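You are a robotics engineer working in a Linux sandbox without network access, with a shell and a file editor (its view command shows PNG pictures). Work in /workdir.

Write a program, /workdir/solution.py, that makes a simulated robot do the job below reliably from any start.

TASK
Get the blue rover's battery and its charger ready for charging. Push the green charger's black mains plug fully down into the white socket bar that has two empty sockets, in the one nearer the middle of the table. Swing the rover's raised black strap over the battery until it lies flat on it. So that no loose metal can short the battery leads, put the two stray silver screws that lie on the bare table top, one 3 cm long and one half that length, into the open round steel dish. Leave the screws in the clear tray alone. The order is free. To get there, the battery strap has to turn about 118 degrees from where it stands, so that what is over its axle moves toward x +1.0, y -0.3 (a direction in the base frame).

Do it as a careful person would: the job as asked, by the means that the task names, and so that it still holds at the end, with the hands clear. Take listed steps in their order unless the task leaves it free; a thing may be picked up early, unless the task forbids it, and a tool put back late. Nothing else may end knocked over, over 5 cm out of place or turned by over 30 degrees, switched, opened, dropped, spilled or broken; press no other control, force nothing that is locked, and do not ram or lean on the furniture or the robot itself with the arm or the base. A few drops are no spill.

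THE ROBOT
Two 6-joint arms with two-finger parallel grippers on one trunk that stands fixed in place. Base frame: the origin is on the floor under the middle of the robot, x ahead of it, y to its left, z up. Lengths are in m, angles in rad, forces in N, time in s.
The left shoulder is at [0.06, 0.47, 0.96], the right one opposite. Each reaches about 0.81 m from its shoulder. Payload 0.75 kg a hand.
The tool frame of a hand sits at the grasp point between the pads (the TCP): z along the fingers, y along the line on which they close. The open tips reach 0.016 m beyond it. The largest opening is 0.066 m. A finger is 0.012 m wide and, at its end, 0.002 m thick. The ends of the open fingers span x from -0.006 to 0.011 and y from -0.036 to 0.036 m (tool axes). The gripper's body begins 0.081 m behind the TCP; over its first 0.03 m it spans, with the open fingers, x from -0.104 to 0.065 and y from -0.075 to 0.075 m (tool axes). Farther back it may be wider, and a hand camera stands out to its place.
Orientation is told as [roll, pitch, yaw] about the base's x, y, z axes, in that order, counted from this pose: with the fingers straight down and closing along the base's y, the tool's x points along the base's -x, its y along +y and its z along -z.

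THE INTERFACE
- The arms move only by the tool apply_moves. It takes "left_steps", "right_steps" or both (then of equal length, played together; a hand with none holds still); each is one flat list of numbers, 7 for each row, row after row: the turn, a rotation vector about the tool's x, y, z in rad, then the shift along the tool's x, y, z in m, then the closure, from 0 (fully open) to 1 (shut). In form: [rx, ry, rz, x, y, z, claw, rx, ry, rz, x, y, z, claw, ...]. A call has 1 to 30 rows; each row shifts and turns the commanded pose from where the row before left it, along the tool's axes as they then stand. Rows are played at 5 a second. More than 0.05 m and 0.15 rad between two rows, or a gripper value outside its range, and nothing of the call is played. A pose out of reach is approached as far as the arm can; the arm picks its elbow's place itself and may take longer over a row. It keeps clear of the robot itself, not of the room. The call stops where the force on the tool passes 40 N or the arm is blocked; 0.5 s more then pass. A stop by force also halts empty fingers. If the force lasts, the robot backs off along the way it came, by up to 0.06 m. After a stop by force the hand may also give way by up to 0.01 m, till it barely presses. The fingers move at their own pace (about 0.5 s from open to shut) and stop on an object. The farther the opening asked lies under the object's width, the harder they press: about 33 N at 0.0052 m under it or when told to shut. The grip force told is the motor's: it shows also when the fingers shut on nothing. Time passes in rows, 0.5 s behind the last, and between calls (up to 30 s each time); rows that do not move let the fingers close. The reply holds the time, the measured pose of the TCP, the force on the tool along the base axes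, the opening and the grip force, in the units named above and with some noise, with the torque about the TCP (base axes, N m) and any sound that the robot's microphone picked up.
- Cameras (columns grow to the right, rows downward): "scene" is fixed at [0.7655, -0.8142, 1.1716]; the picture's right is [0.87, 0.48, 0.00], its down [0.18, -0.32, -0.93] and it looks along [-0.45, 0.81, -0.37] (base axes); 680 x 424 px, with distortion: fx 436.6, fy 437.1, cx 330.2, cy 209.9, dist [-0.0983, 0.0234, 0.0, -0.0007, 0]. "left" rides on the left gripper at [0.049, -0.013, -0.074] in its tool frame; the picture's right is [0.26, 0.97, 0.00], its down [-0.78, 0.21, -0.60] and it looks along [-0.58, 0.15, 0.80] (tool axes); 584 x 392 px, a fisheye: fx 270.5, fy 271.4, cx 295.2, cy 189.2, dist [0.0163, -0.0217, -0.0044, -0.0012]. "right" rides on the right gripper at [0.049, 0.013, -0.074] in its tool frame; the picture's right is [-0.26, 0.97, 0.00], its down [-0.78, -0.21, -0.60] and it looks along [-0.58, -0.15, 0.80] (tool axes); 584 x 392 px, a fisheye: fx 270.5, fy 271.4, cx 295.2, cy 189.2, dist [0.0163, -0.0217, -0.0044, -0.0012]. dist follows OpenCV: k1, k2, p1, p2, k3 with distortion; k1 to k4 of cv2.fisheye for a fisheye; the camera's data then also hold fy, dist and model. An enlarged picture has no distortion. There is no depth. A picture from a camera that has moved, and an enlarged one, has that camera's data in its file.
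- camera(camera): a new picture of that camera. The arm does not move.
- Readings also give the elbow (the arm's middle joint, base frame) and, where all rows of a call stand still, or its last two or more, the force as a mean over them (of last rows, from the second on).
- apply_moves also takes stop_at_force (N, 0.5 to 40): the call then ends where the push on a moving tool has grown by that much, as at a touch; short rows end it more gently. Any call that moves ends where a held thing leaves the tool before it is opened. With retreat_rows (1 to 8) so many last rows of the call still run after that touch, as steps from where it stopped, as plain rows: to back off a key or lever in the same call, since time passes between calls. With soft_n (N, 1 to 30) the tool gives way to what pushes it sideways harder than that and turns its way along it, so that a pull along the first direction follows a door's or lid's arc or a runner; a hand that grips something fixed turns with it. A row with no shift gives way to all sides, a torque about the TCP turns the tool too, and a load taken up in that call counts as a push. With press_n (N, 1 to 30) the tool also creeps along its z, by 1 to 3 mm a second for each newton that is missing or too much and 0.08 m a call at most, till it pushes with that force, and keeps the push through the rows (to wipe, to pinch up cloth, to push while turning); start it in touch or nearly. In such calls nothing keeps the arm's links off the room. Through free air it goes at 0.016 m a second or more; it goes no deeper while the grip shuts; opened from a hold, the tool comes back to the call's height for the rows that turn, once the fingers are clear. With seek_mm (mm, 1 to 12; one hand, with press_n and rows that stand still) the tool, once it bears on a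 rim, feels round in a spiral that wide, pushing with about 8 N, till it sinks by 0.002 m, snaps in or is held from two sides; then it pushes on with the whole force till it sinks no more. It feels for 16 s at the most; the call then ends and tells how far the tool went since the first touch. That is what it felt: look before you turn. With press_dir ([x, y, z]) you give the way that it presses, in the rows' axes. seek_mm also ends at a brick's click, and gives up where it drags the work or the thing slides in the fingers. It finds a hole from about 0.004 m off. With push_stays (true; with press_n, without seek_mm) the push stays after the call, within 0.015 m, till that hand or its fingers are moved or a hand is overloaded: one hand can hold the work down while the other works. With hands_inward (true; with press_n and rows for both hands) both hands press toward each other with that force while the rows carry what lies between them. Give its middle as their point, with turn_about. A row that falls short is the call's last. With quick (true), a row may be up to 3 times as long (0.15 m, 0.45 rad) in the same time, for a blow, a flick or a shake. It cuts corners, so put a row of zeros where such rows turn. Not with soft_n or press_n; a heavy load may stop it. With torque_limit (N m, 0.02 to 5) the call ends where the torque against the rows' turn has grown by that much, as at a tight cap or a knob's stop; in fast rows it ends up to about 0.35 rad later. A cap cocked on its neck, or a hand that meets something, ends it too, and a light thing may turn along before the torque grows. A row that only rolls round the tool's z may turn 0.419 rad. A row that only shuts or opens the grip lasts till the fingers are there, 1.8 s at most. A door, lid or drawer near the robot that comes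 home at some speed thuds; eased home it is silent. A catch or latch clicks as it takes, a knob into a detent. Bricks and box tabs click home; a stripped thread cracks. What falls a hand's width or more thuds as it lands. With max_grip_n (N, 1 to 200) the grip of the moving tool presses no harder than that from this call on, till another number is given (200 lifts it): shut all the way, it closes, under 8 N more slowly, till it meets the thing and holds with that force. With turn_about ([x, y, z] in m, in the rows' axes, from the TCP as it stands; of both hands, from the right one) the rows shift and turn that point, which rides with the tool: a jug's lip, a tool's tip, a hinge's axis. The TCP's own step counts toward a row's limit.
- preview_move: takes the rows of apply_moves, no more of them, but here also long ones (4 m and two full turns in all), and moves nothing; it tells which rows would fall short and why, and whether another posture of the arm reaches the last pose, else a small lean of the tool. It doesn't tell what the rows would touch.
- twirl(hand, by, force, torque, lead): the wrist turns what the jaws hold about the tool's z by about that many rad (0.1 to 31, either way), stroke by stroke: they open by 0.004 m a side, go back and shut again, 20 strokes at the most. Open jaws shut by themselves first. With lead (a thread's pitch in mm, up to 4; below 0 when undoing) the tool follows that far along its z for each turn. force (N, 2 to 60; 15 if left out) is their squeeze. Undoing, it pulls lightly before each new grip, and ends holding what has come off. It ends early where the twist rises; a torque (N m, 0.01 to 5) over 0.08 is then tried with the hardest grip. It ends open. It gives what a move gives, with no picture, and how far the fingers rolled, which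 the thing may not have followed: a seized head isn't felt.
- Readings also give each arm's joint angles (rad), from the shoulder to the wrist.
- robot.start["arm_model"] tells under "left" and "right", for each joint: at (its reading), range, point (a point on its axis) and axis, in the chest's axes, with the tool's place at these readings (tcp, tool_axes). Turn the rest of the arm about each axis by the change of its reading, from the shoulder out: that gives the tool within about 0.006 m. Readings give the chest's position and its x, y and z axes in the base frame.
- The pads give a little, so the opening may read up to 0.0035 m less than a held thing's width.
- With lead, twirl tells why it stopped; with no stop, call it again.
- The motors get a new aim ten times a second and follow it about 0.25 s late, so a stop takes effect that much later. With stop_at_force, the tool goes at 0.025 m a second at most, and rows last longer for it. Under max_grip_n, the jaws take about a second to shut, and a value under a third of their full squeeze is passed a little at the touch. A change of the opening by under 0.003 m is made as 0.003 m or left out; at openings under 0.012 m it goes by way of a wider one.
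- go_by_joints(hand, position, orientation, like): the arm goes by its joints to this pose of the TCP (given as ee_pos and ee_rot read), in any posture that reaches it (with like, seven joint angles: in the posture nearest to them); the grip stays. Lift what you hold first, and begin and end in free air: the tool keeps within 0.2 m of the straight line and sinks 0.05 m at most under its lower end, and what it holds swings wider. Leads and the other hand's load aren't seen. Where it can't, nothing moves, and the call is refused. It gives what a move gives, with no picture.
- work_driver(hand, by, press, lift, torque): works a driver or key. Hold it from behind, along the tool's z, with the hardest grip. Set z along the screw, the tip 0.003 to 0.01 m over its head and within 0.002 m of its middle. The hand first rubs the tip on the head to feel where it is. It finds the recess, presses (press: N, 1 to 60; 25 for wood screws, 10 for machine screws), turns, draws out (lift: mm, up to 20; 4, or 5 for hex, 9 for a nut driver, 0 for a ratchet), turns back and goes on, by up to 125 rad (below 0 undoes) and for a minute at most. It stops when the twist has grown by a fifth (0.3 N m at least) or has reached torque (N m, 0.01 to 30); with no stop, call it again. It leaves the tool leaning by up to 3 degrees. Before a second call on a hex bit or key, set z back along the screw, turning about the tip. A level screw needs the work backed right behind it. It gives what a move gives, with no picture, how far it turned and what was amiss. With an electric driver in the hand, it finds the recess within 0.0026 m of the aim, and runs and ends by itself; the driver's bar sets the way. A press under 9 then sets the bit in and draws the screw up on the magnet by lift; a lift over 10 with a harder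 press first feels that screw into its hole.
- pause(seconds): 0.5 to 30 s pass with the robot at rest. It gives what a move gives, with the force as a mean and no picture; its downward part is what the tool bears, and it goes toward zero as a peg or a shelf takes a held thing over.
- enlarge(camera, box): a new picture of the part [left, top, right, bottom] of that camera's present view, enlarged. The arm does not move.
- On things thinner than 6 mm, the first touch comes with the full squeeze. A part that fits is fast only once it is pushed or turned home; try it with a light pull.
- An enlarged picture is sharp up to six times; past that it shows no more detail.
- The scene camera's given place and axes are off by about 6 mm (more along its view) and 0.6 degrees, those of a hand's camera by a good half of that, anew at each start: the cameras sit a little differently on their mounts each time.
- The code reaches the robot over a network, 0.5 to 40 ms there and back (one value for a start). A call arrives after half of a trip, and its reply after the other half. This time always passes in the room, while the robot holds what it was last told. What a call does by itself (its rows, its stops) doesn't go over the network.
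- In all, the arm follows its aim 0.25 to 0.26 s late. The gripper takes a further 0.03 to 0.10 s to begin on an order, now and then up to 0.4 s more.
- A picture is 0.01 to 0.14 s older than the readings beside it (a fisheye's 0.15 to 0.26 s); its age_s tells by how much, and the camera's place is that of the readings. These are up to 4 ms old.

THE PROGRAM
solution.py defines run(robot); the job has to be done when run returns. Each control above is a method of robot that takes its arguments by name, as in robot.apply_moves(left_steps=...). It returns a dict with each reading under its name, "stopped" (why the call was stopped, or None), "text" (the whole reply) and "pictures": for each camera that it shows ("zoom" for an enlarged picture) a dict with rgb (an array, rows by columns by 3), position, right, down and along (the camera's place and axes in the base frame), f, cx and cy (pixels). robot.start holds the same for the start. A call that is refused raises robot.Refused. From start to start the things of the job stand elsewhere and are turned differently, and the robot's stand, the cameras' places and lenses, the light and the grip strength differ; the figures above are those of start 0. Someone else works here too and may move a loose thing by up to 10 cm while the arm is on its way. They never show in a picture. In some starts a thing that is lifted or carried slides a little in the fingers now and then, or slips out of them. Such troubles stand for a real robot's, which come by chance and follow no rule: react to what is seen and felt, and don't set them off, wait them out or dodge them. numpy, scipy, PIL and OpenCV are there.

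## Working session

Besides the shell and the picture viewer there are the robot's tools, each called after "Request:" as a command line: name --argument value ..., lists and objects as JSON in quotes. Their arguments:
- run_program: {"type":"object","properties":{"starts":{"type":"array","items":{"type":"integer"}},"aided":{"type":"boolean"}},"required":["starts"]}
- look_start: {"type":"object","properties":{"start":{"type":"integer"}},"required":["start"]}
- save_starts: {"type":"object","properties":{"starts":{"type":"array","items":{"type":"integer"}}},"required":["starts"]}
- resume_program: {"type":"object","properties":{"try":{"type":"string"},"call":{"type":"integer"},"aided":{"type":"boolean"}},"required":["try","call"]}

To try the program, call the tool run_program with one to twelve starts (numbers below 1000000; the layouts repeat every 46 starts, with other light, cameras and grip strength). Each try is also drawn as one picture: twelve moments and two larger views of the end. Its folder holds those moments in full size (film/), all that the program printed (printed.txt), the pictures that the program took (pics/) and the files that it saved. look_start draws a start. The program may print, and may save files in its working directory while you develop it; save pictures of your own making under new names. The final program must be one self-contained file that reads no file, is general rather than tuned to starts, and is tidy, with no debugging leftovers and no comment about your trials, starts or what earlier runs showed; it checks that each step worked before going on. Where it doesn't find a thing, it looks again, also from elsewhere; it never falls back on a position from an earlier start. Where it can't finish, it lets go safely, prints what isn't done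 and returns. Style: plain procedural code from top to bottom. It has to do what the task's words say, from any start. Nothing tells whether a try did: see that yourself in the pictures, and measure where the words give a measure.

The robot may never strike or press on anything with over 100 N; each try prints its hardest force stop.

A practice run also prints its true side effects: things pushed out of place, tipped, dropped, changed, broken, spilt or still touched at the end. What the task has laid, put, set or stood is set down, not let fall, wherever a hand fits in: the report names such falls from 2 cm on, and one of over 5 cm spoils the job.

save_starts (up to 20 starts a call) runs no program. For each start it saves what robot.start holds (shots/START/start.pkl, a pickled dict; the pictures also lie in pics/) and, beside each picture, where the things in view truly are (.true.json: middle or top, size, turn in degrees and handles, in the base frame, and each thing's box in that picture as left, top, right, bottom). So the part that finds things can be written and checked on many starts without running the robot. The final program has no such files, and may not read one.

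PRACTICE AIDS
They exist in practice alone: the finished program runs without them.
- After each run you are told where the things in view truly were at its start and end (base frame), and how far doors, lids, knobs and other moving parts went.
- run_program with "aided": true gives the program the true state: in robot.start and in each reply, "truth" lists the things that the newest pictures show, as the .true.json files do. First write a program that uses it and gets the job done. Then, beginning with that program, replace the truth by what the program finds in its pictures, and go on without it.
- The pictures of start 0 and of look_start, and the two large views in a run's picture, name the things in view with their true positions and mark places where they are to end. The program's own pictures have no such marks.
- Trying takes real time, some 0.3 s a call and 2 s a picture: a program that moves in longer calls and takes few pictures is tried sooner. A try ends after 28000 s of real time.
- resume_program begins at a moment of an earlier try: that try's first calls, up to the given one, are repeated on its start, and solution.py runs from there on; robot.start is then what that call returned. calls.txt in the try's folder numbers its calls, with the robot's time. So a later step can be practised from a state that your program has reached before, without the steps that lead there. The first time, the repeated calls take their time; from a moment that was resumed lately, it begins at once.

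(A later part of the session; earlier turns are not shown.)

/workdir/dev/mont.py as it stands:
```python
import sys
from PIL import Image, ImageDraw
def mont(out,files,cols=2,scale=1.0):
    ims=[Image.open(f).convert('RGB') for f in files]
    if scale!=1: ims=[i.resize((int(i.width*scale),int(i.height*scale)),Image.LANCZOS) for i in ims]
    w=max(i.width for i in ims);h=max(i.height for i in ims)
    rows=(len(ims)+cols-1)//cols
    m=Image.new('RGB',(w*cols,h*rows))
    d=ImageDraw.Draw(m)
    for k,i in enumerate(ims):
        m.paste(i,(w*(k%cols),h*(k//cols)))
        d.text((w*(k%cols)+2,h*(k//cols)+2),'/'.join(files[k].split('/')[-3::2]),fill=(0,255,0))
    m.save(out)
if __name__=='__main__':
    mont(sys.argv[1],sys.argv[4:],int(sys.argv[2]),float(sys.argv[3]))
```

```bash
cd /workdir && sed -n 1100,1248p solution.py; ls runs/051_start66/pics | grep png | sed -n 28,52p | tr '\n' ' '
```

```text
def holds_plug(arm):
    return arm.closure == 1 and 0.03 < opening(arm) < 0.04


def take_plug(arm, plug, tip, rot, width):
    """Grips the plug at this pose of the hand, after a last look at it."""
    travel(arm, tip - rot[:, 2] * 0.05, rot)
    settle(arm)
    again = refit_plug(zoom(arm, plug.centre, 0.05), plug.centre, plug.rot, [0.002] * 3 + [0.02] * 3)
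    if again.support < 0.6 or np.linalg.norm(again.centre - plug.centre) > 0.006:
        raise Trouble("the plug was not where it had been seen")
    tip = tip + again.centre - plug.centre
    set_fingers(arm, width)
    for clearance in (0.02, 0.0):
        goal = tip - rot[:, 2] * clearance
        if not glide(arm, goal, rot, step=0.008) or (goal - pose(arm)[0]) @ rot[:, 2] > 0.009:
            raise Trouble("the way to the plug was blocked")
        settle(arm)
    set_fingers(arm, 0.0)
    if not holds_plug(arm):
        raise Trouble("the plug was not gripped")


def carry_plug(arm, tip, rot, step):
    carry(arm, glide, tip, rot, step, holds_plug)


def push_down(arm, tip, most):
    """Pushes down ever harder, till the hand sinks no more under this force. Tells how far it stayed above its goal.

    The soft arm strays outward as it pushes, so its aim leans inward.
    """
    inward = -along(outward(arm, tip))
    for depth in np.arange(0.002, 0.025, 0.0015):
        before = (pose(arm)[0] - tip)[2]
        free = glide(arm, tip - UP * depth + inward * 0.3 * (depth + 0.003), step=0.002, free=False)
        left = (pose(arm)[0] - tip)[2]
        if not free or before - left < 0.0008 and np.linalg.norm(arm.reply[arm.name + "_wrist_force"]) > most:
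            break
    glide(arm, tip + UP * left, step=0.004, free=False)
    return left


def find_holes(arm, hold, seat):
    """Lowers the pins onto the holes, a little elsewhere each time, till they sink in. Tells the hand's goal."""
    shifts_mm = [(0, 0), (0, 0), (0, 1.5), (0, -1.5), (1.3, 0), (-1.3, 0), (0, 3), (0, -3)]
    for attempt, (across, lengthwise) in enumerate(shifts_mm):
        tip, rot = hand_for(hold, *seat)
        carry_plug(arm, tip + UP * PLUG_LIFT, rot, 0.012)
        hold = plug_in_hand(arm, hold, 0.1 if attempt else 0.05)
        tip, rot = hand_for(hold, *seat)
        tip = tip + seat[1] @ [across, lengthwise, 0] * 0.001
        carry_plug(arm, tip + UP * (PIN_LENGTH + 0.003), rot, 0.004)
        settle(arm, 0.0006)
        glide(arm, tip + UP * 0.009, rot, 0.002, free=False, rest=1)
        if holds_plug(arm) and (pose(arm)[0] - tip)[2] < 0.0155:
            return tip
    raise Trouble("the pins did not find the holes")


def insert_plug(arm, hold, seat, jammed):
    """Brings the plug in nose first, so that its cord trails behind, and pushes it into the socket.

    Where the plug has to pass over its cord, it does so high up, where the cord hangs below the pins, and near the
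    charger, where the cord is slack.
    """
    tip, rot = hand_for(hold, *seat)
    reversed_seat = seat[1][0, 1] > 0
    taken_tip, taken_rot = forward(arm, arm.aim)
    carry_plug(arm, taken_tip * [1, 1, 0] + UP * (tip[2] + PLUG_LIFT), taken_rot, 0.008)
    if jammed or reversed_seat or arm.aim[5] - inverse(arm, tip, rot)[5] > 1.9:
        carry_plug(arm, tip + [0.09, 0.08, PLUG_ALOFT], taken_rot, 0.015)
        carry_plug(arm, tip + [0.09, 0.08, PLUG_ALOFT], rot, 0.02)
    carry_plug(arm, tip + ([-0.02, 0.04, PLUG_LIFT + 0.02] if reversed_seat else [0.1, 0.04, PLUG_LIFT]), rot, 0.02)
    push_down(arm, find_holes(arm, hold, seat), 28)


def press_plug(arm, socket):
    """Pushes on the plug's back with the fingertips, where it cannot cock as in the grip. True once it snaps home."""
    rot = leaning(arm, socket.centre, 0.0)
    for shift, most in ((0.0, 33), (0.004, 37), (-0.004, 40)):
        back = socket.centre + UP * 0.024 + np.cross(UP, socket.row) * shift - rot @ PAD_MIDDLE
        travel(arm, back + UP * 0.02, rot)
        set_fingers(arm, 0.012)
        settle(arm)
        left = push_down(arm, back, most)
        if left < -0.006:
            return False
        if "snap" in arm.heard and left < 0.003:
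            return True
    return False


def cord_way(plug, socket, jammed):
    """Which way the cord is to point in the socket, where the plug fits either way round.

    Far from the charger, a cord that points at the robot already bends to the left, and a long left turn would curl
    it under the plug. A plug that has jammed gets half a turn, which takes such a curl out.
    """
    if jammed:
        return plug.rot[:, 1]
    return -X if -1.6 < heading_of(plug.rot[:, 0]) < -0.9 and plug.centre[1] < socket.centre[1] + 0.07 else X


def plug_once(arm, plug, socket):
    """One go at the plug. If it does not go in, it is laid back."""
    in_socket = np.linalg.norm(plug.centre - seated_pose(socket)[0]) < 0.008
    if in_socket and press_plug(arm, socket):
        return
    let_go(arm)
    seat = seated_pose(socket, cord_way(plug, socket, jammed=in_socket))
    grasp, width, hold = plan_plug(arm, plug, seat, bar_edges(socket))
    take_plug(arm, plug, *grasp, width)
    arm.heard = ""
    try:
        insert_plug(arm, hold, seat, jammed=in_socket)
    except Trouble:
        if holds_plug(arm):
            travel(arm, *grasp)
        raise
    let_go(arm)
    if not press_plug(arm, socket):
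        raise Trouble("the plug did not go fully home")


def plug_in(arm, shots, socket):
    """Plugs the charger in, looking for the plug afresh after each go that failed."""
    middle, half = np.array([0.53, -0.23, TABLE]), 0.22
    for attempt in range(7):
        plug = locate_plug(arm, shots, socket, middle, half)
        try:
            if plug is None:
                raise Trouble("the plug was not found")
            return plug_once(arm, plug, socket)
        except Trouble as trouble:
            reason, last_place = trouble, pose(arm)[0]
        finally:
            let_go(arm)
        if plug is None:
            middle, half = np.array([0.53, -0.23, TABLE]), 0.27
            shots = tour(arm, RIGHT_TOUR, (-1) ** attempt)
        else:
            socket = measure_socket(close_looks(arm, socket.centre, 0.04, 0.19), socket.centre) or socket
            middle, half = last_place, 0.15
            shots = tour(arm, circle(middle))
    raise reason


# ---------------------------------------------------------------- the screws
110_zoom.png 114_zoom.png 117_zoom.png 121_zoom.png 124_zoom.png 134_zoom.png 151_zoom.png 209_zoom.png 212_zoom.png 215_zoom.png 219_right.png 222_right.png 225_right.png 229_zoom.png 232_zoom.png 235_zoom.png 283_zoom.png 298_zoom.png 337_zoom.png 340_zoom.png 343_zoom.png 346_zoom.png 349_zoom.png 352_zoom.png 356_zoom.png 
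```

```bash
cd /workdir && P=runs/051_start66/pics; python3 dev/mont.py dev/a.png 4 0.5 $P/134_zoom.png $P/151_zoom.png $P/209_zoom.png $P/212_zoom.png $P/215_zoom.png $P/229_zoom.png $P/283_zoom.png $P/298_zoom.png
```

```text
(no output)
```

View /workdir/dev/a.png

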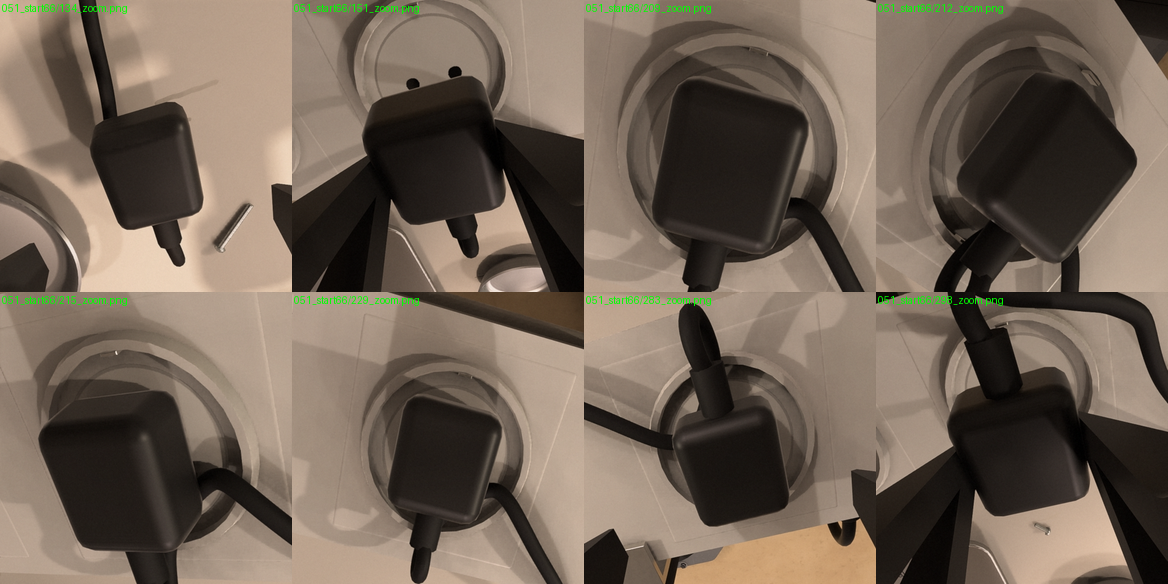

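Request:
run_program --starts '[77,78,79,80,81,82,84,86,87,88,91]'

```text
start 77: the program ran to its end; ended at 444 s after 290 calls; force stops 0; side effects: none; picture: runs/052_start77/film.png
truly, at the start (base frame, m): battery charger plug middle [0.497, -0.195, 0.761], turned 53.0 degrees; socket middle [0.352, -0.36, 0.768], turned 90.0 degrees; battery strap middle [0.472, 0.209, 0.88], turned to 120.0 degrees (shut -3.0, open 170.0); long screw middle [0.52, -0.299, 0.742], turned -95.0 degrees; steel parts dish middle [0.601, -0.28, 0.752], turned 172.0 degrees; short screw middle [0.485, -0.25, 0.742], turned -165.0 degrees; balance wire middle [0.45, 0.071, 0.798]; balance wire middle [0.453, 0.069, 0.799]; balance wire middle [0.456, 0.068, 0.798]; balance wire middle [0.458, 0.068, 0.798]; battery power lead middle [0.484, 0.042, 0.799]; battery return lead middle [0.495, 0.04, 0.796]; start button middle [0.407, -0.088, 0.788], slid to -0.0 (shut 0.0, open 0.002); balance board middle [0.34, 0.005, 0.744], turned 90.0 degrees; balance board lead middle [0.344, -0.039, 0.746]; drive wheel middle [0.393, 0.208, 0.778], turned to 0.0 degrees (shut 0.0, open 360.0)
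truly, at the end (base frame, m): battery charger plug middle [0.352, -0.36, 0.782], turned 90.0 degrees; socket middle [0.352, -0.36, 0.768], turned 90.0 degrees; battery strap middle [0.518, 0.196, 0.852], turned to -0.4 degrees (shut -3.0, open 170.0); long screw middle [0.594, -0.291, 0.749], turned -162.0 degrees; steel parts dish middle [0.601, -0.28, 0.752], turned 172.0 degrees; short screw middle [0.593, -0.275, 0.749], turned -160.0 degrees; slotted wall panel middle [0.407, 0.282, 0.849], turned 75.0 degrees; organiser lid middle [0.525, 0.573, 0.818], turned to 91.0 degrees (shut 0.0, open 92.0); battery charger cord middle [0.406, -0.309, 0.758]; motor nut middle [0.426, 0.214, 0.827], turned 75.0 degrees; motor nut middle [0.451, 0.208, 0.827], turned 75.0 degrees; motor nut middle [0.417, 0.185, 0.827], turned 75.0 degrees; rover chassis middle [0.559, 0.347, 0.805], turned 75.0 degrees; rover battery middle [0.517, 0.217, 0.839], turned 75.0 degrees; terminal block middle [0.442, 0.634, 0.75], turned 45.0 degrees; controller module middle [0.594, 0.288, 0.849], turned 75.0 degrees
truly, parts that move: battery strap turns from -3 (shut) to 170 (open) degrees: 120 at the start, -0.4 to 120 on the way, -0.4 at the end; start button slides from 0 (shut) to 2 (open) mm: -0 at the start, -0 to -0 on the way, -0 at the end; drive wheel turns from 0 (shut) to 360 (open) degrees: 0 at the start, 0 to 0 on the way, 0 at the end; reverse switch slides from 0 (shut) to 3 (open) mm: 0 at the start, 0 to 0 on the way, 0 at the end; organiser lid turns from 0 (shut) to 92 (open) degrees: 91 at the start, 91 to 91 on the way, 91 at the end; charge current dial turns from 0 (shut) to 180 (open) degrees: 0 at the start, 0 to 0 on the way, 0 at the end; drive wheel turns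 from 0 (shut) to 360 (open) degrees: 0 at the start, 0 to 0 on the way, 0 at the end; drive wheel turns from 0 (shut) to 360 (open) degrees: 0 at the start, 0 to 0 on the way, 0 at the end

start 78: the program ran to its end; ended at 443 s after 288 calls; force stops 0; side effects: none; picture: runs/052_start78/film.png
truly, at the start (base frame, m): battery charger plug middle [0.476, -0.166, 0.761], turned 85.0 degrees; socket middle [0.352, -0.31, 0.768], turned 90.0 degrees; battery strap middle [0.472, 0.259, 0.88], turned to 120.0 degrees (shut -3.0, open 170.0); long screw middle [0.583, -0.152, 0.742], turned 46.0 degrees; steel parts dish middle [0.513, -0.285, 0.752], turned -15.0 degrees; short screw middle [0.416, -0.387, 0.742], turned 79.0 degrees; motor nut middle [0.417, 0.236, 0.827], turned 75.0 degrees; motor nut middle [0.441, 0.228, 0.827], turned 75.0 degrees; balance wire middle [0.45, 0.121, 0.798]; balance wire middle [0.453, 0.119, 0.799]; balance wire middle [0.456, 0.118, 0.798]; balance wire middle [0.458, 0.118, 0.798]; battery power lead middle [0.484, 0.092, 0.799]; battery return lead middle [0.495, 0.09, 0.796]; start button middle [0.407, -0.038, 0.788], slid to -0.0 (shut 0.0, open 0.002); balance board middle [0.34, 0.055, 0.744], turned 90.0 degrees
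truly, at the end (base frame, m): battery charger plug middle [0.352, -0.31, 0.781], turned 90.0 degrees; socket middle [0.352, -0.31, 0.768], turned 90.0 degrees; battery strap middle [0.519, 0.246, 0.852], turned to -0.4 degrees (shut -3.0, open 170.0); long screw middle [0.523, -0.293, 0.749], turned 22.0 degrees; steel parts dish middle [0.513, -0.285, 0.752], turned -15.0 degrees; short screw middle [0.514, -0.277, 0.749], turned 121.0 degrees; slotted wall panel middle [0.408, 0.332, 0.849], turned 76.0 degrees; motor nut middle [0.427, 0.263, 0.827], turned 76.0 degrees; motor nut middle [0.418, 0.234, 0.827], turned 76.0 degrees; motor nut middle [0.443, 0.226, 0.827], turned 76.0 degrees; rover battery middle [0.518, 0.266, 0.839], turned 76.0 degrees; drive wheel middle [0.394, 0.256, 0.778], turned to 0.0 degrees (shut 0.0, open 360.0); rover chassis middle [0.56, 0.397, 0.805], turned 76.0 degrees; controller module middle [0.594, 0.338, 0.849], turned 76.0 degrees; battery charger cord middle [0.407, -0.259, 0.758]; organiser lid middle [0.525, 0.623, 0.818], turned to 91.0 degrees (shut 0.0, open 92.0)
truly, parts that move: battery strap turns from -3 (shut) to 170 (open) degrees: 120 at the start, -0.4 to 120 on the way, -0.4 at the end; start button slides from 0 (shut) to 2 (open) mm: -0 at the start, -0 to -0 on the way, -0 at the end; drive wheel turns from 0 (shut) to 360 (open) degrees: 0 at the start, 0 to 0 on the way, 0 at the end; organiser lid turns from 0 (shut) to 92 (open) degrees: 91 at the start, 91 to 91 on the way, 91 at the end; drive wheel turns from 0 (shut) to 360 (open) degrees: 0 at the start, 0 to 0 on the way, 0 at the end; drive wheel turns from 0 (shut) to 360 (open) degrees: 0 at the start, 0 to 0 on the way, 0 at the end; drive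 wheel turns from 0 (shut) to 360 (open) degrees: 0 at the start, 0 to 0 on the way, 0 at the end; drive wheel turns from 0 (shut) to 360 (open) degrees: 0 at the start, 0 to 0 on the way, 0 at the end

start 79: the program ran to its end; ended at 480 s after 312 calls; force stops 1, the hardest at 40 N; side effects: none; picture: runs/052_start79/film.png
truly, at the start (base frame, m): battery charger plug middle [0.546, -0.258, 0.761], turned -130.0 degrees; socket middle [0.352, -0.26, 0.768], turned 90.0 degrees; battery strap middle [0.472, 0.309, 0.88], turned to 120.0 degrees (shut -3.0, open 170.0); long screw middle [0.585, -0.039, 0.742], turned 2.0 degrees; steel parts dish middle [0.588, -0.171, 0.752], turned -4.0 degrees; short screw middle [0.44, -0.32, 0.742], turned 133.0 degrees; start button middle [0.407, 0.012, 0.788], slid to -0.0 (shut 0.0, open 0.002); balance wire middle [0.45, 0.171, 0.798]; balance board middle [0.34, 0.105, 0.744], turned 90.0 degrees; balance wire middle [0.453, 0.169, 0.799]; balance wire middle [0.456, 0.168, 0.798]; balance board lead middle [0.344, 0.061, 0.746]; balance wire middle [0.458, 0.168, 0.798]; charger mode switch middle [0.407, -0.03, 0.789], slid to 0.0 (shut 0.0, open 0.01); battery power lead middle [0.484, 0.142, 0.799]; battery return lead middle [0.495, 0.14, 0.796]
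truly, at the end (base frame, m): battery charger plug middle [0.352, -0.26, 0.781], turned 90.0 degrees; socket middle [0.352, -0.26, 0.768], turned 90.0 degrees; battery strap middle [0.519, 0.296, 0.852], turned to -0.4 degrees (shut -3.0, open 170.0); long screw middle [0.589, -0.162, 0.749], turned 29.0 degrees; steel parts dish middle [0.588, -0.171, 0.752], turned -4.0 degrees; short screw middle [0.588, -0.174, 0.749], turned -101.0 degrees; slotted wall panel middle [0.408, 0.381, 0.849], turned 76.0 degrees; motor nut middle [0.427, 0.313, 0.827], turned 76.0 degrees; motor nut middle [0.419, 0.284, 0.827], turned 76.0 degrees; rover battery middle [0.518, 0.317, 0.839], turned 76.0 degrees; rover chassis middle [0.56, 0.447, 0.805], turned 76.0 degrees; controller module middle [0.595, 0.388, 0.849], turned 76.0 degrees; timber stand middle [0.524, 0.331, 0.776], turned 76.0 degrees; organiser lid middle [0.525, 0.673, 0.818], turned to 91.0 degrees (shut 0.0, open 92.0); battery charger cord middle [0.416, -0.207, 0.76]; kitchen scale middle [0.57, -0.405, 0.749], turned 90.0 degrees
truly, parts that move: battery strap turns from -3 (shut) to 170 (open) degrees: 120 at the start, -0.4 to 120 on the way, -0.4 at the end; start button slides from 0 (shut) to 2 (open) mm: -0 at the start, -0 to -0 on the way, -0 at the end; charger mode switch slides from 0 (shut) to 10 (open) mm: 0 at the start, 0 to 0 on the way, 0 at the end; drive wheel turns from 0 (shut) to 360 (open) degrees: 0 at the start, 0 to 0 on the way, 0 at the end; organiser lid turns from 0 (shut) to 92 (open) degrees: 91 at the start, 91 to 91 on the way, 91 at the end; test button slides from 0 (shut) to 1 (open) mm: -0 at the start, -0 to -0 on the way, -0 at the end; charge current dial turns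 from 0 (shut) to 180 (open) degrees: 0 at the start, 0 to 0 on the way, 0 at the end; main switch slides from 0 (shut) to 10 (open) mm: 0 at the start, 0 to 0 on the way, 0 at the end

start 80: the program ran to its end; ended at 480 s after 313 calls; force stops 0; side effects: none; picture: runs/052_start80/film.png
truly, at the start (base frame, m): battery charger plug middle [0.487, -0.212, 0.761], turned -75.0 degrees; socket middle [0.352, -0.31, 0.768], turned 90.0 degrees; battery strap middle [0.472, 0.259, 0.88], turned to 120.0 degrees (shut -3.0, open 170.0); long screw middle [0.597, -0.08, 0.742], turned 11.0 degrees; steel parts dish middle [0.589, -0.241, 0.752], turned 0.0 degrees; start button middle [0.407, -0.038, 0.788], slid to -0.0 (shut 0.0, open 0.002); balance wire middle [0.45, 0.121, 0.798]; balance wire middle [0.453, 0.119, 0.799]; balance board middle [0.34, 0.055, 0.744], turned 90.0 degrees; balance wire middle [0.456, 0.118, 0.798]; balance wire middle [0.458, 0.118, 0.798]; motor nut middle [0.416, 0.236, 0.827], turned 75.0 degrees; balance board lead middle [0.344, 0.011, 0.746]; charger mode switch middle [0.407, -0.08, 0.789], slid to 0.0 (shut 0.0, open 0.01); battery power lead middle [0.484, 0.092, 0.799]; battery return lead middle [0.495, 0.09, 0.796]
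truly, at the end (base frame, m): battery charger plug middle [0.352, -0.31, 0.781], turned 90.0 degrees; socket middle [0.352, -0.31, 0.768], turned 90.0 degrees; battery strap middle [0.519, 0.246, 0.852], turned to -0.4 degrees (shut -3.0, open 170.0); long screw middle [0.589, -0.233, 0.749], turned 24.0 degrees; steel parts dish middle [0.589, -0.241, 0.752], turned 0.0 degrees; short screw middle [0.591, -0.249, 0.749], turned 26.0 degrees; slotted wall panel middle [0.408, 0.332, 0.849], turned 76.0 degrees; motor nut middle [0.427, 0.263, 0.827], turned 76.0 degrees; motor nut middle [0.418, 0.234, 0.827], turned 76.0 degrees; motor nut middle [0.443, 0.226, 0.827], turned 76.0 degrees; rover battery middle [0.518, 0.267, 0.839], turned 76.0 degrees; drive wheel middle [0.394, 0.256, 0.778], turned to 0.0 degrees (shut 0.0, open 360.0); rover chassis middle [0.56, 0.397, 0.805], turned 76.0 degrees; organiser lid middle [0.525, 0.623, 0.818], turned to 91.0 degrees (shut 0.0, open 92.0); battery charger cord middle [0.424, -0.259, 0.763]; controller module middle [0.594, 0.338, 0.849], turned 76.0 degrees
truly, parts that move: battery strap turns from -3 (shut) to 170 (open) degrees: 120 at the start, -0.4 to 120 on the way, -0.4 at the end; start button slides from 0 (shut) to 2 (open) mm: -0 at the start, -0 to -0 on the way, -0 at the end; charger mode switch slides from 0 (shut) to 10 (open) mm: 0 at the start, 0 to 0 on the way, 0 at the end; drive wheel turns from 0 (shut) to 360 (open) degrees: 0 at the start, 0 to 0 on the way, 0 at the end; drive wheel turns from 0 (shut) to 360 (open) degrees: 0 at the start, 0 to 0 on the way, 0 at the end; drive wheel turns from 0 (shut) to 360 (open) degrees: 0 at the start, 0 to 0 on the way, 0 at the end; organiser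 lid turns from 0 (shut) to 92 (open) degrees: 91 at the start, 91 to 91 on the way, 91 at the end; drive wheel turns from 0 (shut) to 360 (open) degrees: 0 at the start, 0 to 0 on the way, 0 at the end

start 81: the program ran to its end; ended at 446 s after 287 calls; force stops 0; side effects: none; picture: runs/052_start81/film.png
truly, at the start (base frame, m): battery charger plug middle [0.505, -0.156, 0.761], turned 5.0 degrees; socket middle [0.352, -0.26, 0.768], turned 90.0 degrees; battery strap middle [0.472, 0.309, 0.88], turned to 120.0 degrees (shut -3.0, open 170.0); long screw middle [0.527, -0.04, 0.742], turned 29.0 degrees; steel parts dish middle [0.603, -0.211, 0.752], turned -97.0 degrees; short screw middle [0.523, -0.275, 0.742], turned -66.0 degrees; balance wire middle [0.45, 0.171, 0.798]; balance wire middle [0.453, 0.169, 0.799]; balance wire middle [0.456, 0.168, 0.798]; balance wire middle [0.458, 0.168, 0.798]; motor nut middle [0.416, 0.286, 0.827], turned 75.0 degrees; motor nut middle [0.441, 0.278, 0.827], turned 75.0 degrees; battery power lead middle [0.484, 0.142, 0.799]; start button middle [0.407, 0.012, 0.788], slid to -0.0 (shut 0.0, open 0.002); balance board middle [0.34, 0.105, 0.744], turned 90.0 degrees; battery return lead middle [0.495, 0.14, 0.796]
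truly, at the end (base frame, m): battery charger plug middle [0.352, -0.26, 0.781], turned 90.0 degrees; socket middle [0.352, -0.26, 0.768], turned 90.0 degrees; battery strap middle [0.518, 0.296, 0.852], turned to -0.4 degrees (shut -3.0, open 170.0); long screw middle [0.602, -0.202, 0.749], turned 25.0 degrees; steel parts dish middle [0.603, -0.211, 0.752], turned -97.0 degrees; short screw middle [0.606, -0.219, 0.749], turned 63.0 degrees; slotted wall panel middle [0.407, 0.382, 0.849], turned 76.0 degrees; motor nut middle [0.427, 0.314, 0.827], turned 76.0 degrees; motor nut middle [0.418, 0.285, 0.827], turned 76.0 degrees; rover battery middle [0.517, 0.317, 0.839], turned 76.0 degrees; drive wheel middle [0.394, 0.306, 0.778], turned to 0.0 degrees (shut 0.0, open 360.0); rover chassis middle [0.559, 0.447, 0.805], turned 76.0 degrees; controller module middle [0.594, 0.388, 0.849], turned 76.0 degrees; timber stand middle [0.524, 0.331, 0.776], turned 76.0 degrees; organiser lid middle [0.525, 0.673, 0.818], turned to 91.0 degrees (shut 0.0, open 92.0); battery charger cord middle [0.411, -0.209, 0.759]
truly, parts that move: battery strap turns from -3 (shut) to 170 (open) degrees: 120 at the start, -0.4 to 120 on the way, -0.4 at the end; start button slides from 0 (shut) to 2 (open) mm: -0 at the start, -0 to -0 on the way, -0 at the end; charger mode switch slides from 0 (shut) to 10 (open) mm: 0 at the start, 0 to 0 on the way, 0 at the end; drive wheel turns from 0 (shut) to 360 (open) degrees: 0 at the start, 0 to 0 on the way, 0 at the end; organiser lid turns from 0 (shut) to 92 (open) degrees: 91 at the start, 91 to 91 on the way, 91 at the end; test button slides from 0 (shut) to 1 (open) mm: -0 at the start, -0 to -0 on the way, -0 at the end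; charge current dial turns from 0 (shut) to 180 (open) degrees: 0 at the start, 0 to 0 on the way, 0 at the end; main switch slides from 0 (shut) to 10 (open) mm: 0 at the start, 0 to 0 on the way, 0 at the end

start 82: the program ran to its end; ended at 707 s after 445 calls; force stops 0; side effects: none; picture: runs/052_start82/film.png
truly, at the start (base frame, m): battery charger plug middle [0.497, -0.197, 0.761], turned 84.0 degrees; socket middle [0.352, -0.31, 0.768], turned 90.0 degrees; battery strap middle [0.472, 0.259, 0.88], turned to 120.0 degrees (shut -3.0, open 170.0); steel parts dish middle [0.568, -0.286, 0.752], turned -1.0 degrees; short screw middle [0.464, -0.326, 0.742], turned -165.0 degrees; motor nut middle [0.417, 0.236, 0.827], turned 75.0 degrees; motor nut middle [0.441, 0.228, 0.827], turned 75.0 degrees; balance wire middle [0.45, 0.121, 0.798]; balance wire middle [0.453, 0.119, 0.799]; balance wire middle [0.456, 0.118, 0.798]; balance wire middle [0.458, 0.118, 0.798]; charge current dial middle [0.408, -0.121, 0.793], turned to 0.0 degrees (shut 0.0, open 180.0); battery power lead middle [0.484, 0.092, 0.799]; slotted wall panel middle [0.407, 0.333, 0.849], turned 75.0 degrees; battery return lead middle [0.495, 0.09, 0.796]; charger mode switch middle [0.407, -0.08, 0.789], slid to 0.0 (shut 0.0, open 0.01)
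truly, at the end (base frame, m): battery charger plug middle [0.352, -0.31, 0.781], turned 90.0 degrees; socket middle [0.352, -0.31, 0.768], turned 90.0 degrees; battery strap middle [0.519, 0.246, 0.852], turned to -0.4 degrees (shut -3.0, open 170.0); long screw middle [0.557, -0.283, 0.749], turned -161.0 degrees; steel parts dish middle [0.568, -0.286, 0.752], turned -1.0 degrees; short screw middle [0.566, -0.298, 0.749], turned -166.0 degrees; slotted wall panel middle [0.408, 0.331, 0.849], turned 76.0 degrees; motor nut middle [0.427, 0.263, 0.827], turned 76.0 degrees; motor nut middle [0.418, 0.234, 0.827], turned 76.0 degrees; rover battery middle [0.518, 0.266, 0.839], turned 76.0 degrees; rover chassis middle [0.56, 0.397, 0.805], turned 76.0 degrees; organiser lid middle [0.525, 0.623, 0.818], turned to 91.0 degrees (shut 0.0, open 92.0); controller module middle [0.594, 0.338, 0.849], turned 76.0 degrees; battery charger cord middle [0.406, -0.259, 0.758]; timber stand middle [0.524, 0.281, 0.776], turned 76.0 degrees; kitchen scale middle [0.57, -0.455, 0.749], turned 90.0 degrees
truly, parts that move: battery strap turns from -3 (shut) to 170 (open) degrees: 120 at the start, -0.4 to 120 on the way, -0.4 at the end; charge current dial turns from 0 (shut) to 180 (open) degrees: 0 at the start, 0 to 0 on the way, 0 at the end; charger mode switch slides from 0 (shut) to 10 (open) mm: 0 at the start, 0 to 0 on the way, 0 at the end; start button slides from 0 (shut) to 2 (open) mm: -0 at the start, -0 to -0 on the way, -0 at the end; organiser lid turns from 0 (shut) to 92 (open) degrees: 91 at the start, 91 to 91 on the way, 91 at the end; drive wheel turns from 0 (shut) to 360 (open) degrees: 0 at the start, 0 to 0 on the way, 0 at the end; main switch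 slides from 0 (shut) to 10 (open) mm: 0 at the start, 0 to 0 on the way, 0 at the end; kitchen scale tare button slides from 0 (shut) to 2 (open) mm: -0 at the start, -0 to -0 on the way, -0 at the end

start 84: the program ran to its end; ended at 478 s after 311 calls; force stops 0; side effects: none; picture: runs/052_start84/film.png
truly, at the start (base frame, m): battery charger plug middle [0.493, -0.11, 0.761], turned 176.0 degrees; socket middle [0.352, -0.26, 0.768], turned 90.0 degrees; battery strap middle [0.472, 0.309, 0.88], turned to 120.0 degrees (shut -3.0, open 170.0); long screw middle [0.584, -0.095, 0.742], turned 88.0 degrees; steel parts dish middle [0.586, -0.224, 0.752], turned 127.0 degrees; charge current dial middle [0.408, -0.071, 0.793], turned to 0.0 degrees (shut 0.0, open 180.0); charger mode switch middle [0.407, -0.03, 0.789], slid to 0.0 (shut 0.0, open 0.01); start button middle [0.407, 0.012, 0.788], slid to -0.0 (shut 0.0, open 0.002); battery charger middle [0.385, -0.035, 0.762], turned 90.0 degrees; battery charger cord middle [0.479, -0.101, 0.753]; balance board middle [0.34, 0.105, 0.744], turned 90.0 degrees; balance board lead middle [0.344, 0.061, 0.746]; balance wire middle [0.45, 0.171, 0.798]; balance wire middle [0.453, 0.169, 0.799]; balance wire middle [0.456, 0.168, 0.798]; balance wire middle [0.458, 0.168, 0.798]
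truly, at the end (base frame, m): battery charger plug middle [0.352, -0.26, 0.781], turned 90.0 degrees; socket middle [0.352, -0.26, 0.768], turned 90.0 degrees; battery strap middle [0.52, 0.296, 0.852], turned to -0.4 degrees (shut -3.0, open 170.0); long screw middle [0.588, -0.216, 0.749], turned 24.0 degrees; steel parts dish middle [0.586, -0.224, 0.752], turned 127.0 degrees; short screw middle [0.59, -0.235, 0.749], turned -157.0 degrees; slotted wall panel middle [0.408, 0.381, 0.849], turned 76.0 degrees; motor nut middle [0.428, 0.313, 0.827], turned 76.0 degrees; motor nut middle [0.419, 0.284, 0.827], turned 76.0 degrees; motor nut middle [0.444, 0.276, 0.827], turned 76.0 degrees; drive wheel middle [0.395, 0.305, 0.778], turned to 0.0 degrees (shut 0.0, open 360.0); rover battery middle [0.518, 0.316, 0.839], turned 76.0 degrees; rover chassis middle [0.56, 0.447, 0.805], turned 76.0 degrees; controller module middle [0.595, 0.388, 0.849], turned 76.0 degrees; timber stand middle [0.525, 0.331, 0.776], turned 76.0 degrees; organiser lid middle [0.525, 0.673, 0.818], turned to 91.0 degrees (shut 0.0, open 92.0)
truly, parts that move: battery strap turns from -3 (shut) to 170 (open) degrees: 120 at the start, -0.7 to 120 on the way, -0.4 at the end; charge current dial turns from 0 (shut) to 180 (open) degrees: 0 at the start, 0 to 0 on the way, 0 at the end; charger mode switch slides from 0 (shut) to 10 (open) mm: 0 at the start, 0 to 0 on the way, 0 at the end; start button slides from 0 (shut) to 2 (open) mm: -0 at the start, -0 to -0 on the way, -0 at the end; drive wheel turns from 0 (shut) to 360 (open) degrees: 0 at the start, 0 to 0 on the way, 0 at the end; organiser lid turns from 0 (shut) to 92 (open) degrees: 91 at the start, 91 to 91 on the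 way, 91 at the end; drive wheel turns from 0 (shut) to 360 (open) degrees: 0 at the start, 0 to 0 on the way, 0 at the end; drive wheel turns from 0 (shut) to 360 (open) degrees: 0 at the start, 0 to 0 on the way, 0 at the end

start 86: the program ran to its end; ended at 462 s after 301 calls; force stops 0; side effects: none; picture: runs/052_start86/film.png
truly, at the start (base frame, m): battery charger plug middle [0.514, -0.156, 0.761], turned 47.0 degrees; socket middle [0.352, -0.31, 0.768], turned 90.0 degrees; battery strap middle [0.472, 0.259, 0.88], turned to 120.0 degrees (shut -3.0, open 170.0); long screw middle [0.53, -0.057, 0.742], turned -77.0 degrees; steel parts dish middle [0.588, -0.273, 0.752], turned 62.0 degrees; balance wire middle [0.45, 0.121, 0.798]; balance wire middle [0.453, 0.119, 0.799]; balance wire middle [0.456, 0.118, 0.798]; balance wire middle [0.458, 0.118, 0.798]; balance board middle [0.34, 0.055, 0.744], turned 90.0 degrees; start button middle [0.407, -0.038, 0.788], slid to -0.0 (shut 0.0, open 0.002); balance board lead middle [0.344, 0.011, 0.746]; battery power lead middle [0.484, 0.092, 0.799]; charge current dial middle [0.408, -0.121, 0.793], turned to 0.0 degrees (shut 0.0, open 180.0); charger mode switch middle [0.407, -0.08, 0.789], slid to 0.0 (shut 0.0, open 0.01); battery return lead middle [0.495, 0.09, 0.796]
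truly, at the end (base frame, m): battery charger plug middle [0.352, -0.31, 0.781], turned 90.0 degrees; socket middle [0.352, -0.31, 0.768], turned 90.0 degrees; battery strap middle [0.519, 0.246, 0.852], turned to -0.5 degrees (shut -3.0, open 170.0); long screw middle [0.577, -0.269, 0.749], turned -161.0 degrees; steel parts dish middle [0.588, -0.273, 0.752], turned 62.0 degrees; short screw middle [0.593, -0.281, 0.749], turned 21.0 degrees; slotted wall panel middle [0.408, 0.331, 0.849], turned 76.0 degrees; motor nut middle [0.427, 0.263, 0.827], turned 76.0 degrees; motor nut middle [0.419, 0.234, 0.827], turned 76.0 degrees; motor nut middle [0.443, 0.226, 0.827], turned 76.0 degrees; rover battery middle [0.518, 0.266, 0.839], turned 76.0 degrees; rover chassis middle [0.56, 0.396, 0.805], turned 76.0 degrees; controller module middle [0.595, 0.338, 0.849], turned 76.0 degrees; organiser lid middle [0.525, 0.623, 0.818], turned to 91.0 degrees (shut 0.0, open 92.0); battery charger cord middle [0.406, -0.259, 0.758]; timber stand middle [0.524, 0.281, 0.776], turned 76.0 degrees
truly, parts that move: battery strap turns from -3 (shut) to 170 (open) degrees: 120 at the start, -0.5 to 120 on the way, -0.5 at the end; start button slides from 0 (shut) to 2 (open) mm: -0 at the start, -0 to -0 on the way, -0 at the end; charge current dial turns from 0 (shut) to 180 (open) degrees: 0 at the start, 0 to 0 on the way, 0 at the end; charger mode switch slides from 0 (shut) to 10 (open) mm: 0 at the start, 0 to 0 on the way, 0 at the end; drive wheel turns from 0 (shut) to 360 (open) degrees: 0 at the start, 0 to 0 on the way, 0 at the end; organiser lid turns from 0 (shut) to 92 (open) degrees: 91 at the start, 91 to 91 on the way, 91 at the end; test button slides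 from 0 (shut) to 1 (open) mm: -0 at the start, -0 to -0 on the way, -0 at the end; main switch slides from 0 (shut) to 10 (open) mm: 0 at the start, 0 to 0 on the way, 0 at the end

start 87: the program ran to its end; ended at 473 s after 300 calls; force stops 0; side effects: none; picture: runs/052_start87/film.png
truly, at the start (base frame, m): battery charger plug middle [0.48, -0.278, 0.761], turned 9.0 degrees; socket middle [0.352, -0.36, 0.768], turned 90.0 degrees; battery strap middle [0.472, 0.209, 0.88], turned to 120.0 degrees (shut -3.0, open 170.0); long screw middle [0.549, -0.155, 0.742], turned -96.0 degrees; steel parts dish middle [0.586, -0.281, 0.752], turned -150.0 degrees; balance wire middle [0.45, 0.071, 0.798]; balance wire middle [0.453, 0.069, 0.799]; balance wire middle [0.456, 0.068, 0.798]; balance wire middle [0.458, 0.068, 0.798]; battery power lead middle [0.484, 0.042, 0.799]; battery return lead middle [0.495, 0.04, 0.796]; start button middle [0.407, -0.088, 0.788], slid to -0.0 (shut 0.0, open 0.002); balance board middle [0.34, 0.005, 0.744], turned 90.0 degrees; balance board lead middle [0.344, -0.039, 0.746]; charge current dial middle [0.408, -0.171, 0.793], turned to 0.0 degrees (shut 0.0, open 180.0); charger mode switch middle [0.407, -0.13, 0.789], slid to 0.0 (shut 0.0, open 0.01)
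truly, at the end (base frame, m): battery charger plug middle [0.352, -0.36, 0.781], turned 90.0 degrees; socket middle [0.352, -0.36, 0.768], turned 90.0 degrees; battery strap middle [0.518, 0.196, 0.852], turned to -0.4 degrees (shut -3.0, open 170.0); long screw middle [0.581, -0.299, 0.749], turned -161.0 degrees; steel parts dish middle [0.586, -0.281, 0.752], turned -150.0 degrees; short screw middle [0.582, -0.274, 0.749], turned 22.0 degrees; slotted wall panel middle [0.407, 0.282, 0.849], turned 75.0 degrees; organiser lid middle [0.525, 0.573, 0.818], turned to 91.0 degrees (shut 0.0, open 92.0); battery charger cord middle [0.43, -0.298, 0.769]; motor nut middle [0.426, 0.214, 0.827], turned 75.0 degrees; motor nut middle [0.417, 0.185, 0.827], turned 75.0 degrees; rover battery middle [0.517, 0.217, 0.839], turned 75.0 degrees; rover chassis middle [0.559, 0.347, 0.805], turned 75.0 degrees; terminal block middle [0.442, 0.634, 0.75], turned 45.0 degrees; motor nut middle [0.442, 0.177, 0.827], turned 75.0 degrees; controller module middle [0.594, 0.288, 0.849], turned 75.0 degrees
truly, parts that move: battery strap turns from -3 (shut) to 170 (open) degrees: 120 at the start, -0.4 to 120 on the way, -0.4 at the end; start button slides from 0 (shut) to 2 (open) mm: -0 at the start, -0 to -0 on the way, -0 at the end; charge current dial turns from 0 (shut) to 180 (open) degrees: 0 at the start, 0 to 0 on the way, 0 at the end; charger mode switch slides from 0 (shut) to 10 (open) mm: 0 at the start, 0 to 0 on the way, 0 at the end; drive wheel turns from 0 (shut) to 360 (open) degrees: 0 at the start, 0 to 0 on the way, 0 at the end; organiser lid turns from 0 (shut) to 92 (open) degrees: 91 at the start, 91 to 91 on the way, 91 at the end; drive wheel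 turns from 0 (shut) to 360 (open) degrees: 0 at the start, 0 to 0 on the way, 0 at the end; drive wheel turns from 0 (shut) to 360 (open) degrees: 0 at the start, 0 to 0 on the way, 0 at the end

start 88: the program ran to its end; ended at 461 s after 297 calls; force stops 0; side effects: none; picture: runs/052_start88/film.png
truly, at the start (base frame, m): battery charger plug middle [0.487, -0.235, 0.761], turned -58.0 degrees; socket middle [0.352, -0.31, 0.768], turned 90.0 degrees; battery strap middle [0.472, 0.259, 0.88], turned to 120.0 degrees (shut -3.0, open 170.0); long screw middle [0.557, -0.077, 0.742], turned 166.0 degrees; steel parts dish middle [0.58, -0.231, 0.752], turned 10.0 degrees; short screw middle [0.427, -0.357, 0.742], turned 160.0 degrees; charge current dial middle [0.408, -0.121, 0.793], turned to 0.0 degrees (shut 0.0, open 180.0); balance wire middle [0.45, 0.121, 0.798]; balance wire middle [0.453, 0.119, 0.799]; balance wire middle [0.456, 0.118, 0.798]; motor nut middle [0.417, 0.236, 0.827], turned 75.0 degrees; balance wire middle [0.458, 0.118, 0.798]; motor nut middle [0.441, 0.228, 0.827], turned 75.0 degrees; charger mode switch middle [0.407, -0.08, 0.789], slid to 0.0 (shut 0.0, open 0.01); battery power lead middle [0.484, 0.092, 0.799]; motor nut middle [0.426, 0.265, 0.827], turned 75.0 degrees
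truly, at the end (base frame, m): battery charger plug middle [0.352, -0.31, 0.782], turned 90.0 degrees; socket middle [0.352, -0.31, 0.768], turned 90.0 degrees; battery strap middle [0.519, 0.246, 0.852], turned to -0.4 degrees (shut -3.0, open 170.0); long screw middle [0.562, -0.233, 0.749], turned -152.0 degrees; steel parts dish middle [0.58, -0.231, 0.752], turned 10.0 degrees; short screw middle [0.579, -0.238, 0.749], turned -152.0 degrees; slotted wall panel middle [0.408, 0.331, 0.849], turned 76.0 degrees; motor nut middle [0.427, 0.263, 0.827], turned 76.0 degrees; motor nut middle [0.419, 0.234, 0.827], turned 76.0 degrees; rover battery middle [0.518, 0.266, 0.839], turned 76.0 degrees; drive wheel middle [0.395, 0.255, 0.778], turned to 0.0 degrees (shut 0.0, open 360.0); rover chassis middle [0.56, 0.396, 0.805], turned 76.0 degrees; organiser lid middle [0.525, 0.623, 0.818], turned to 91.0 degrees (shut 0.0, open 92.0); controller module middle [0.595, 0.338, 0.849], turned 76.0 degrees; battery charger cord middle [0.425, -0.253, 0.767]; timber stand middle [0.524, 0.281, 0.776], turned 76.0 degrees
truly, parts that move: battery strap turns from -3 (shut) to 170 (open) degrees: 120 at the start, -0.4 to 120 on the way, -0.4 at the end; charge current dial turns from 0 (shut) to 180 (open) degrees: 0 at the start, 0 to 0 on the way, 0 at the end; charger mode switch slides from 0 (shut) to 10 (open) mm: 0 at the start, 0 to 0 on the way, 0 at the end; start button slides from 0 (shut) to 2 (open) mm: -0 at the start, -0 to -0 on the way, -0 at the end; drive wheel turns from 0 (shut) to 360 (open) degrees: 0 at the start, 0 to 0 on the way, 0 at the end; drive wheel turns from 0 (shut) to 360 (open) degrees: 0 at the start, 0 to 0 on the way, 0 at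 the end; drive wheel turns from 0 (shut) to 360 (open) degrees: 0 at the start, 0 to 0 on the way, 0 at the end; organiser lid turns from 0 (shut) to 92 (open) degrees: 91 at the start, 91 to 91 on the way, 91 at the end

start 91: the program ran to its end; ended at 468 s after 314 calls; force stops 0; side effects: none; picture: runs/052_start91/film.png
truly, at the start (base frame, m): battery charger plug middle [0.522, -0.172, 0.761], turned -173.0 degrees; socket middle [0.402, -0.31, 0.768], turned 90.0 degrees; battery strap middle [0.522, 0.259, 0.88], turned to 120.0 degrees (shut -3.0, open 170.0); long screw middle [0.621, -0.115, 0.742], turned -180.0 degrees; steel parts dish middle [0.638, -0.279, 0.752], turned 70.0 degrees; short screw middle [0.551, -0.346, 0.742], turned 57.0 degrees; balance wire middle [0.5, 0.121, 0.798]; balance wire middle [0.503, 0.119, 0.799]; balance wire middle [0.506, 0.118, 0.798]; motor nut middle [0.467, 0.236, 0.827], turned 75.0 degrees; balance wire middle [0.508, 0.118, 0.798]; balance board middle [0.39, 0.055, 0.744], turned 90.0 degrees; start button middle [0.457, -0.038, 0.788], slid to -0.0 (shut 0.0, open 0.002); motor nut middle [0.491, 0.228, 0.827], turned 75.0 degrees; charge current dial middle [0.458, -0.121, 0.793], turned to 0.0 degrees (shut 0.0, open 180.0); balance board lead middle [0.394, 0.011, 0.746]
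truly, at the end (base frame, m): battery charger plug middle [0.402, -0.31, 0.781], turned 90.0 degrees; socket middle [0.402, -0.31, 0.768], turned 90.0 degrees; battery strap middle [0.57, 0.246, 0.852], turned to -0.4 degrees (shut -3.0, open 170.0); long screw middle [0.622, -0.274, 0.749], turned -157.0 degrees; steel parts dish middle [0.638, -0.279, 0.752], turned 70.0 degrees; short screw middle [0.637, -0.29, 0.749], turned -49.0 degrees; slotted wall panel middle [0.458, 0.331, 0.849], turned 76.0 degrees; battery charger cord middle [0.454, -0.258, 0.773]; rover battery middle [0.568, 0.266, 0.839], turned 76.0 degrees; rover chassis middle [0.61, 0.397, 0.805], turned 76.0 degrees; organiser lid middle [0.575, 0.623, 0.818], turned to 91.0 degrees (shut 0.0, open 92.0); controller module middle [0.645, 0.338, 0.849], turned 76.0 degrees; timber stand middle [0.575, 0.281, 0.776], turned 76.0 degrees; terminal block middle [0.502, 0.652, 0.75], turned 33.0 degrees; kitchen scale middle [0.62, -0.455, 0.749], turned 90.0 degrees; terminal block middle [0.492, 0.684, 0.75], turned 45.0 degrees
truly, parts that move: battery strap turns from -3 (shut) to 170 (open) degrees: 120 at the start, -0.4 to 120 on the way, -0.4 at the end; start button slides from 0 (shut) to 2 (open) mm: -0 at the start, -0 to -0 on the way, -0 at the end; charge current dial turns from 0 (shut) to 180 (open) degrees: 0 at the start, 0 to 0 on the way, 0 at the end; drive wheel turns from 0 (shut) to 360 (open) degrees: 0 at the start, 0 to 0 on the way, 0 at the end; drive wheel turns from 0 (shut) to 360 (open) degrees: 0 at the start, 0 to 0 on the way, 0 at the end; drive wheel turns from 0 (shut) to 360 (open) degrees: 0 at the start, 0 to 0 on the way, 0 at the end; organiser lid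 turns from 0 (shut) to 92 (open) degrees: 91 at the start, 91 to 91 on the way, 91 at the end; drive wheel turns from 0 (shut) to 360 (open) degrees: 0 at the start, 0 to 0 on the way, 0 at the end
```

```bash
cd /workdir && for d in runs/052_start*; do echo "$d: $(wc -c < $d/printed.txt) $(head -c 400 $d/printed.txt)"; done; ls runs/052_start82/pics | grep png | sed -n 26,100p | tr '\n' ' '
```

```text
runs/052_start77: 0 
runs/052_start78: 0 
runs/052_start79: 0 
runs/052_start80: 0 
runs/052_start81: 0 
runs/052_start82: 0 
runs/052_start84: 0 
runs/052_start86: 0 
runs/052_start87: 0 
runs/052_start88: 0 
runs/052_start91: 0 
102_right.png 106_zoom.png 109_zoom.png 113_zoom.png 116_zoom.png 120_zoom.png 123_zoom.png 130_zoom.png 149_zoom.png 156_zoom.png 170_zoom.png 181_zoom.png 192_zoom.png 203_zoom.png 214_zoom.png 225_zoom.png 243_zoom.png 246_zoom.png 250_zoom.png 253_right.png 256_right.png 259_right.png 262_zoom.png 266_zoom.png 269_zoom.png 272_zoom.png 275_zoom.png 279_zoom.png 282_zoom.png 285_zoom.png 288_zoom.png 297_zoom.png 314_zoom.png 348_zoom.png 352_zoom.png 355_zoom.png 358_zoom.png 361_zoom.png 364_zoom.png 367_zoom.png 371_zoom.png 374_zoom.png 377_zoom.png 380_zoom.png 383_zoom.png 386_zoom.png 389_zoom.png 393_zoom.png 396_zoom.png 399_zoom.png 403_zoom.png 408_zoom.png 431_right.png 439_zoom.png 442_zoom.png 445_zoom.png 448_zoom.png 451_zoom.png 457_zoom.png 477_right.png 486_zoom.png 489_zoom.png 
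```

View /workdir/runs/052_start82/film.png

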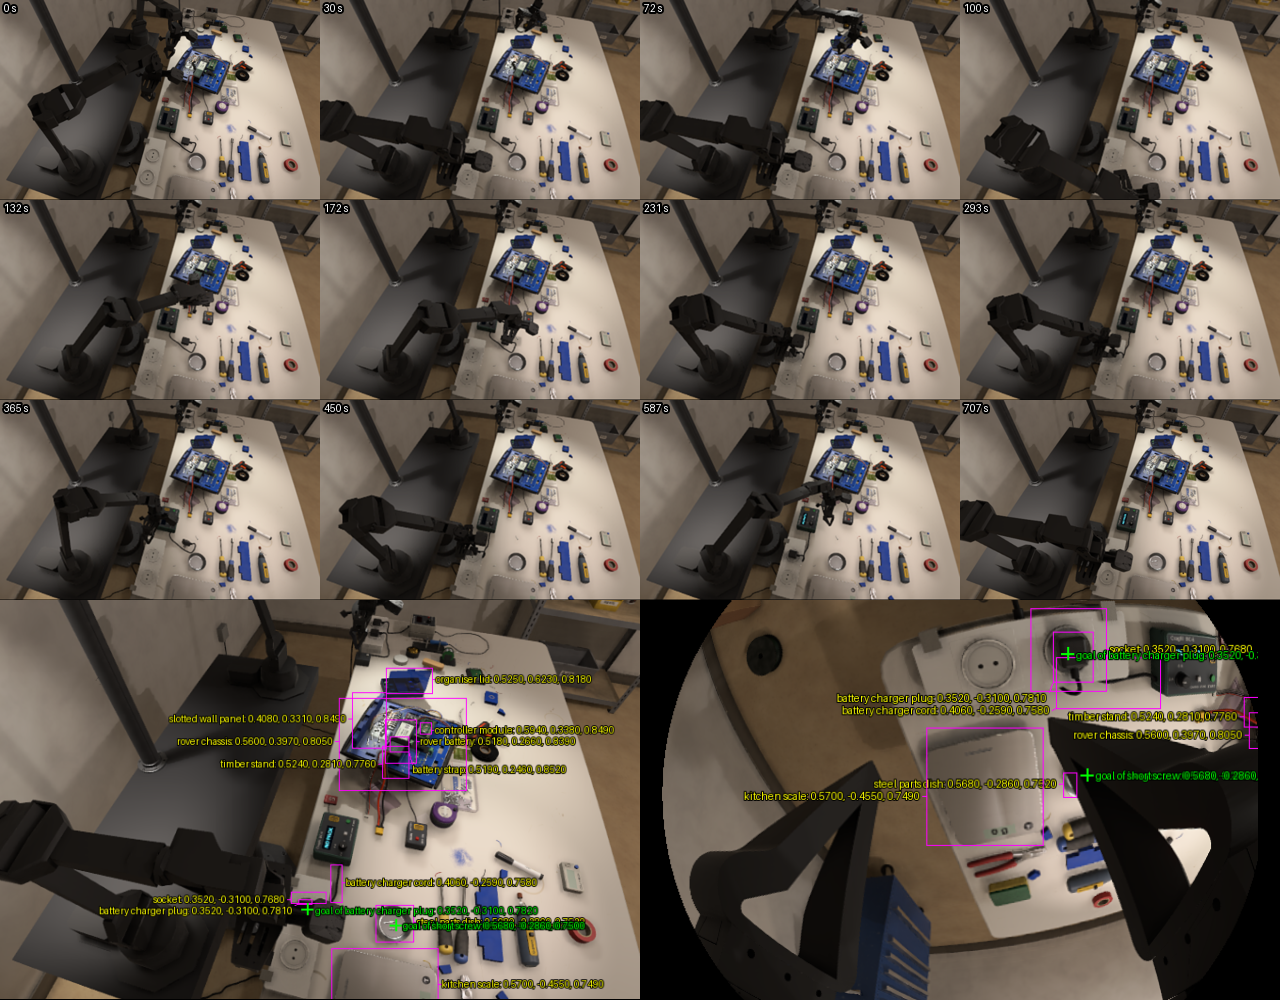

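```bash
cd /workdir && P=runs/052_start82/pics; python3 dev/mont.py dev/a.png 4 0.5 $P/130_zoom.png $P/149_zoom.png $P/156_zoom.png $P/170_zoom.png $P/181_zoom.png $P/203_zoom.png $P/225_zoom.png $P/243_zoom.png $P/246_zoom.png $P/279_zoom.png $P/297_zoom.png $P/314_zoom.png
```

```text
(no output)
```

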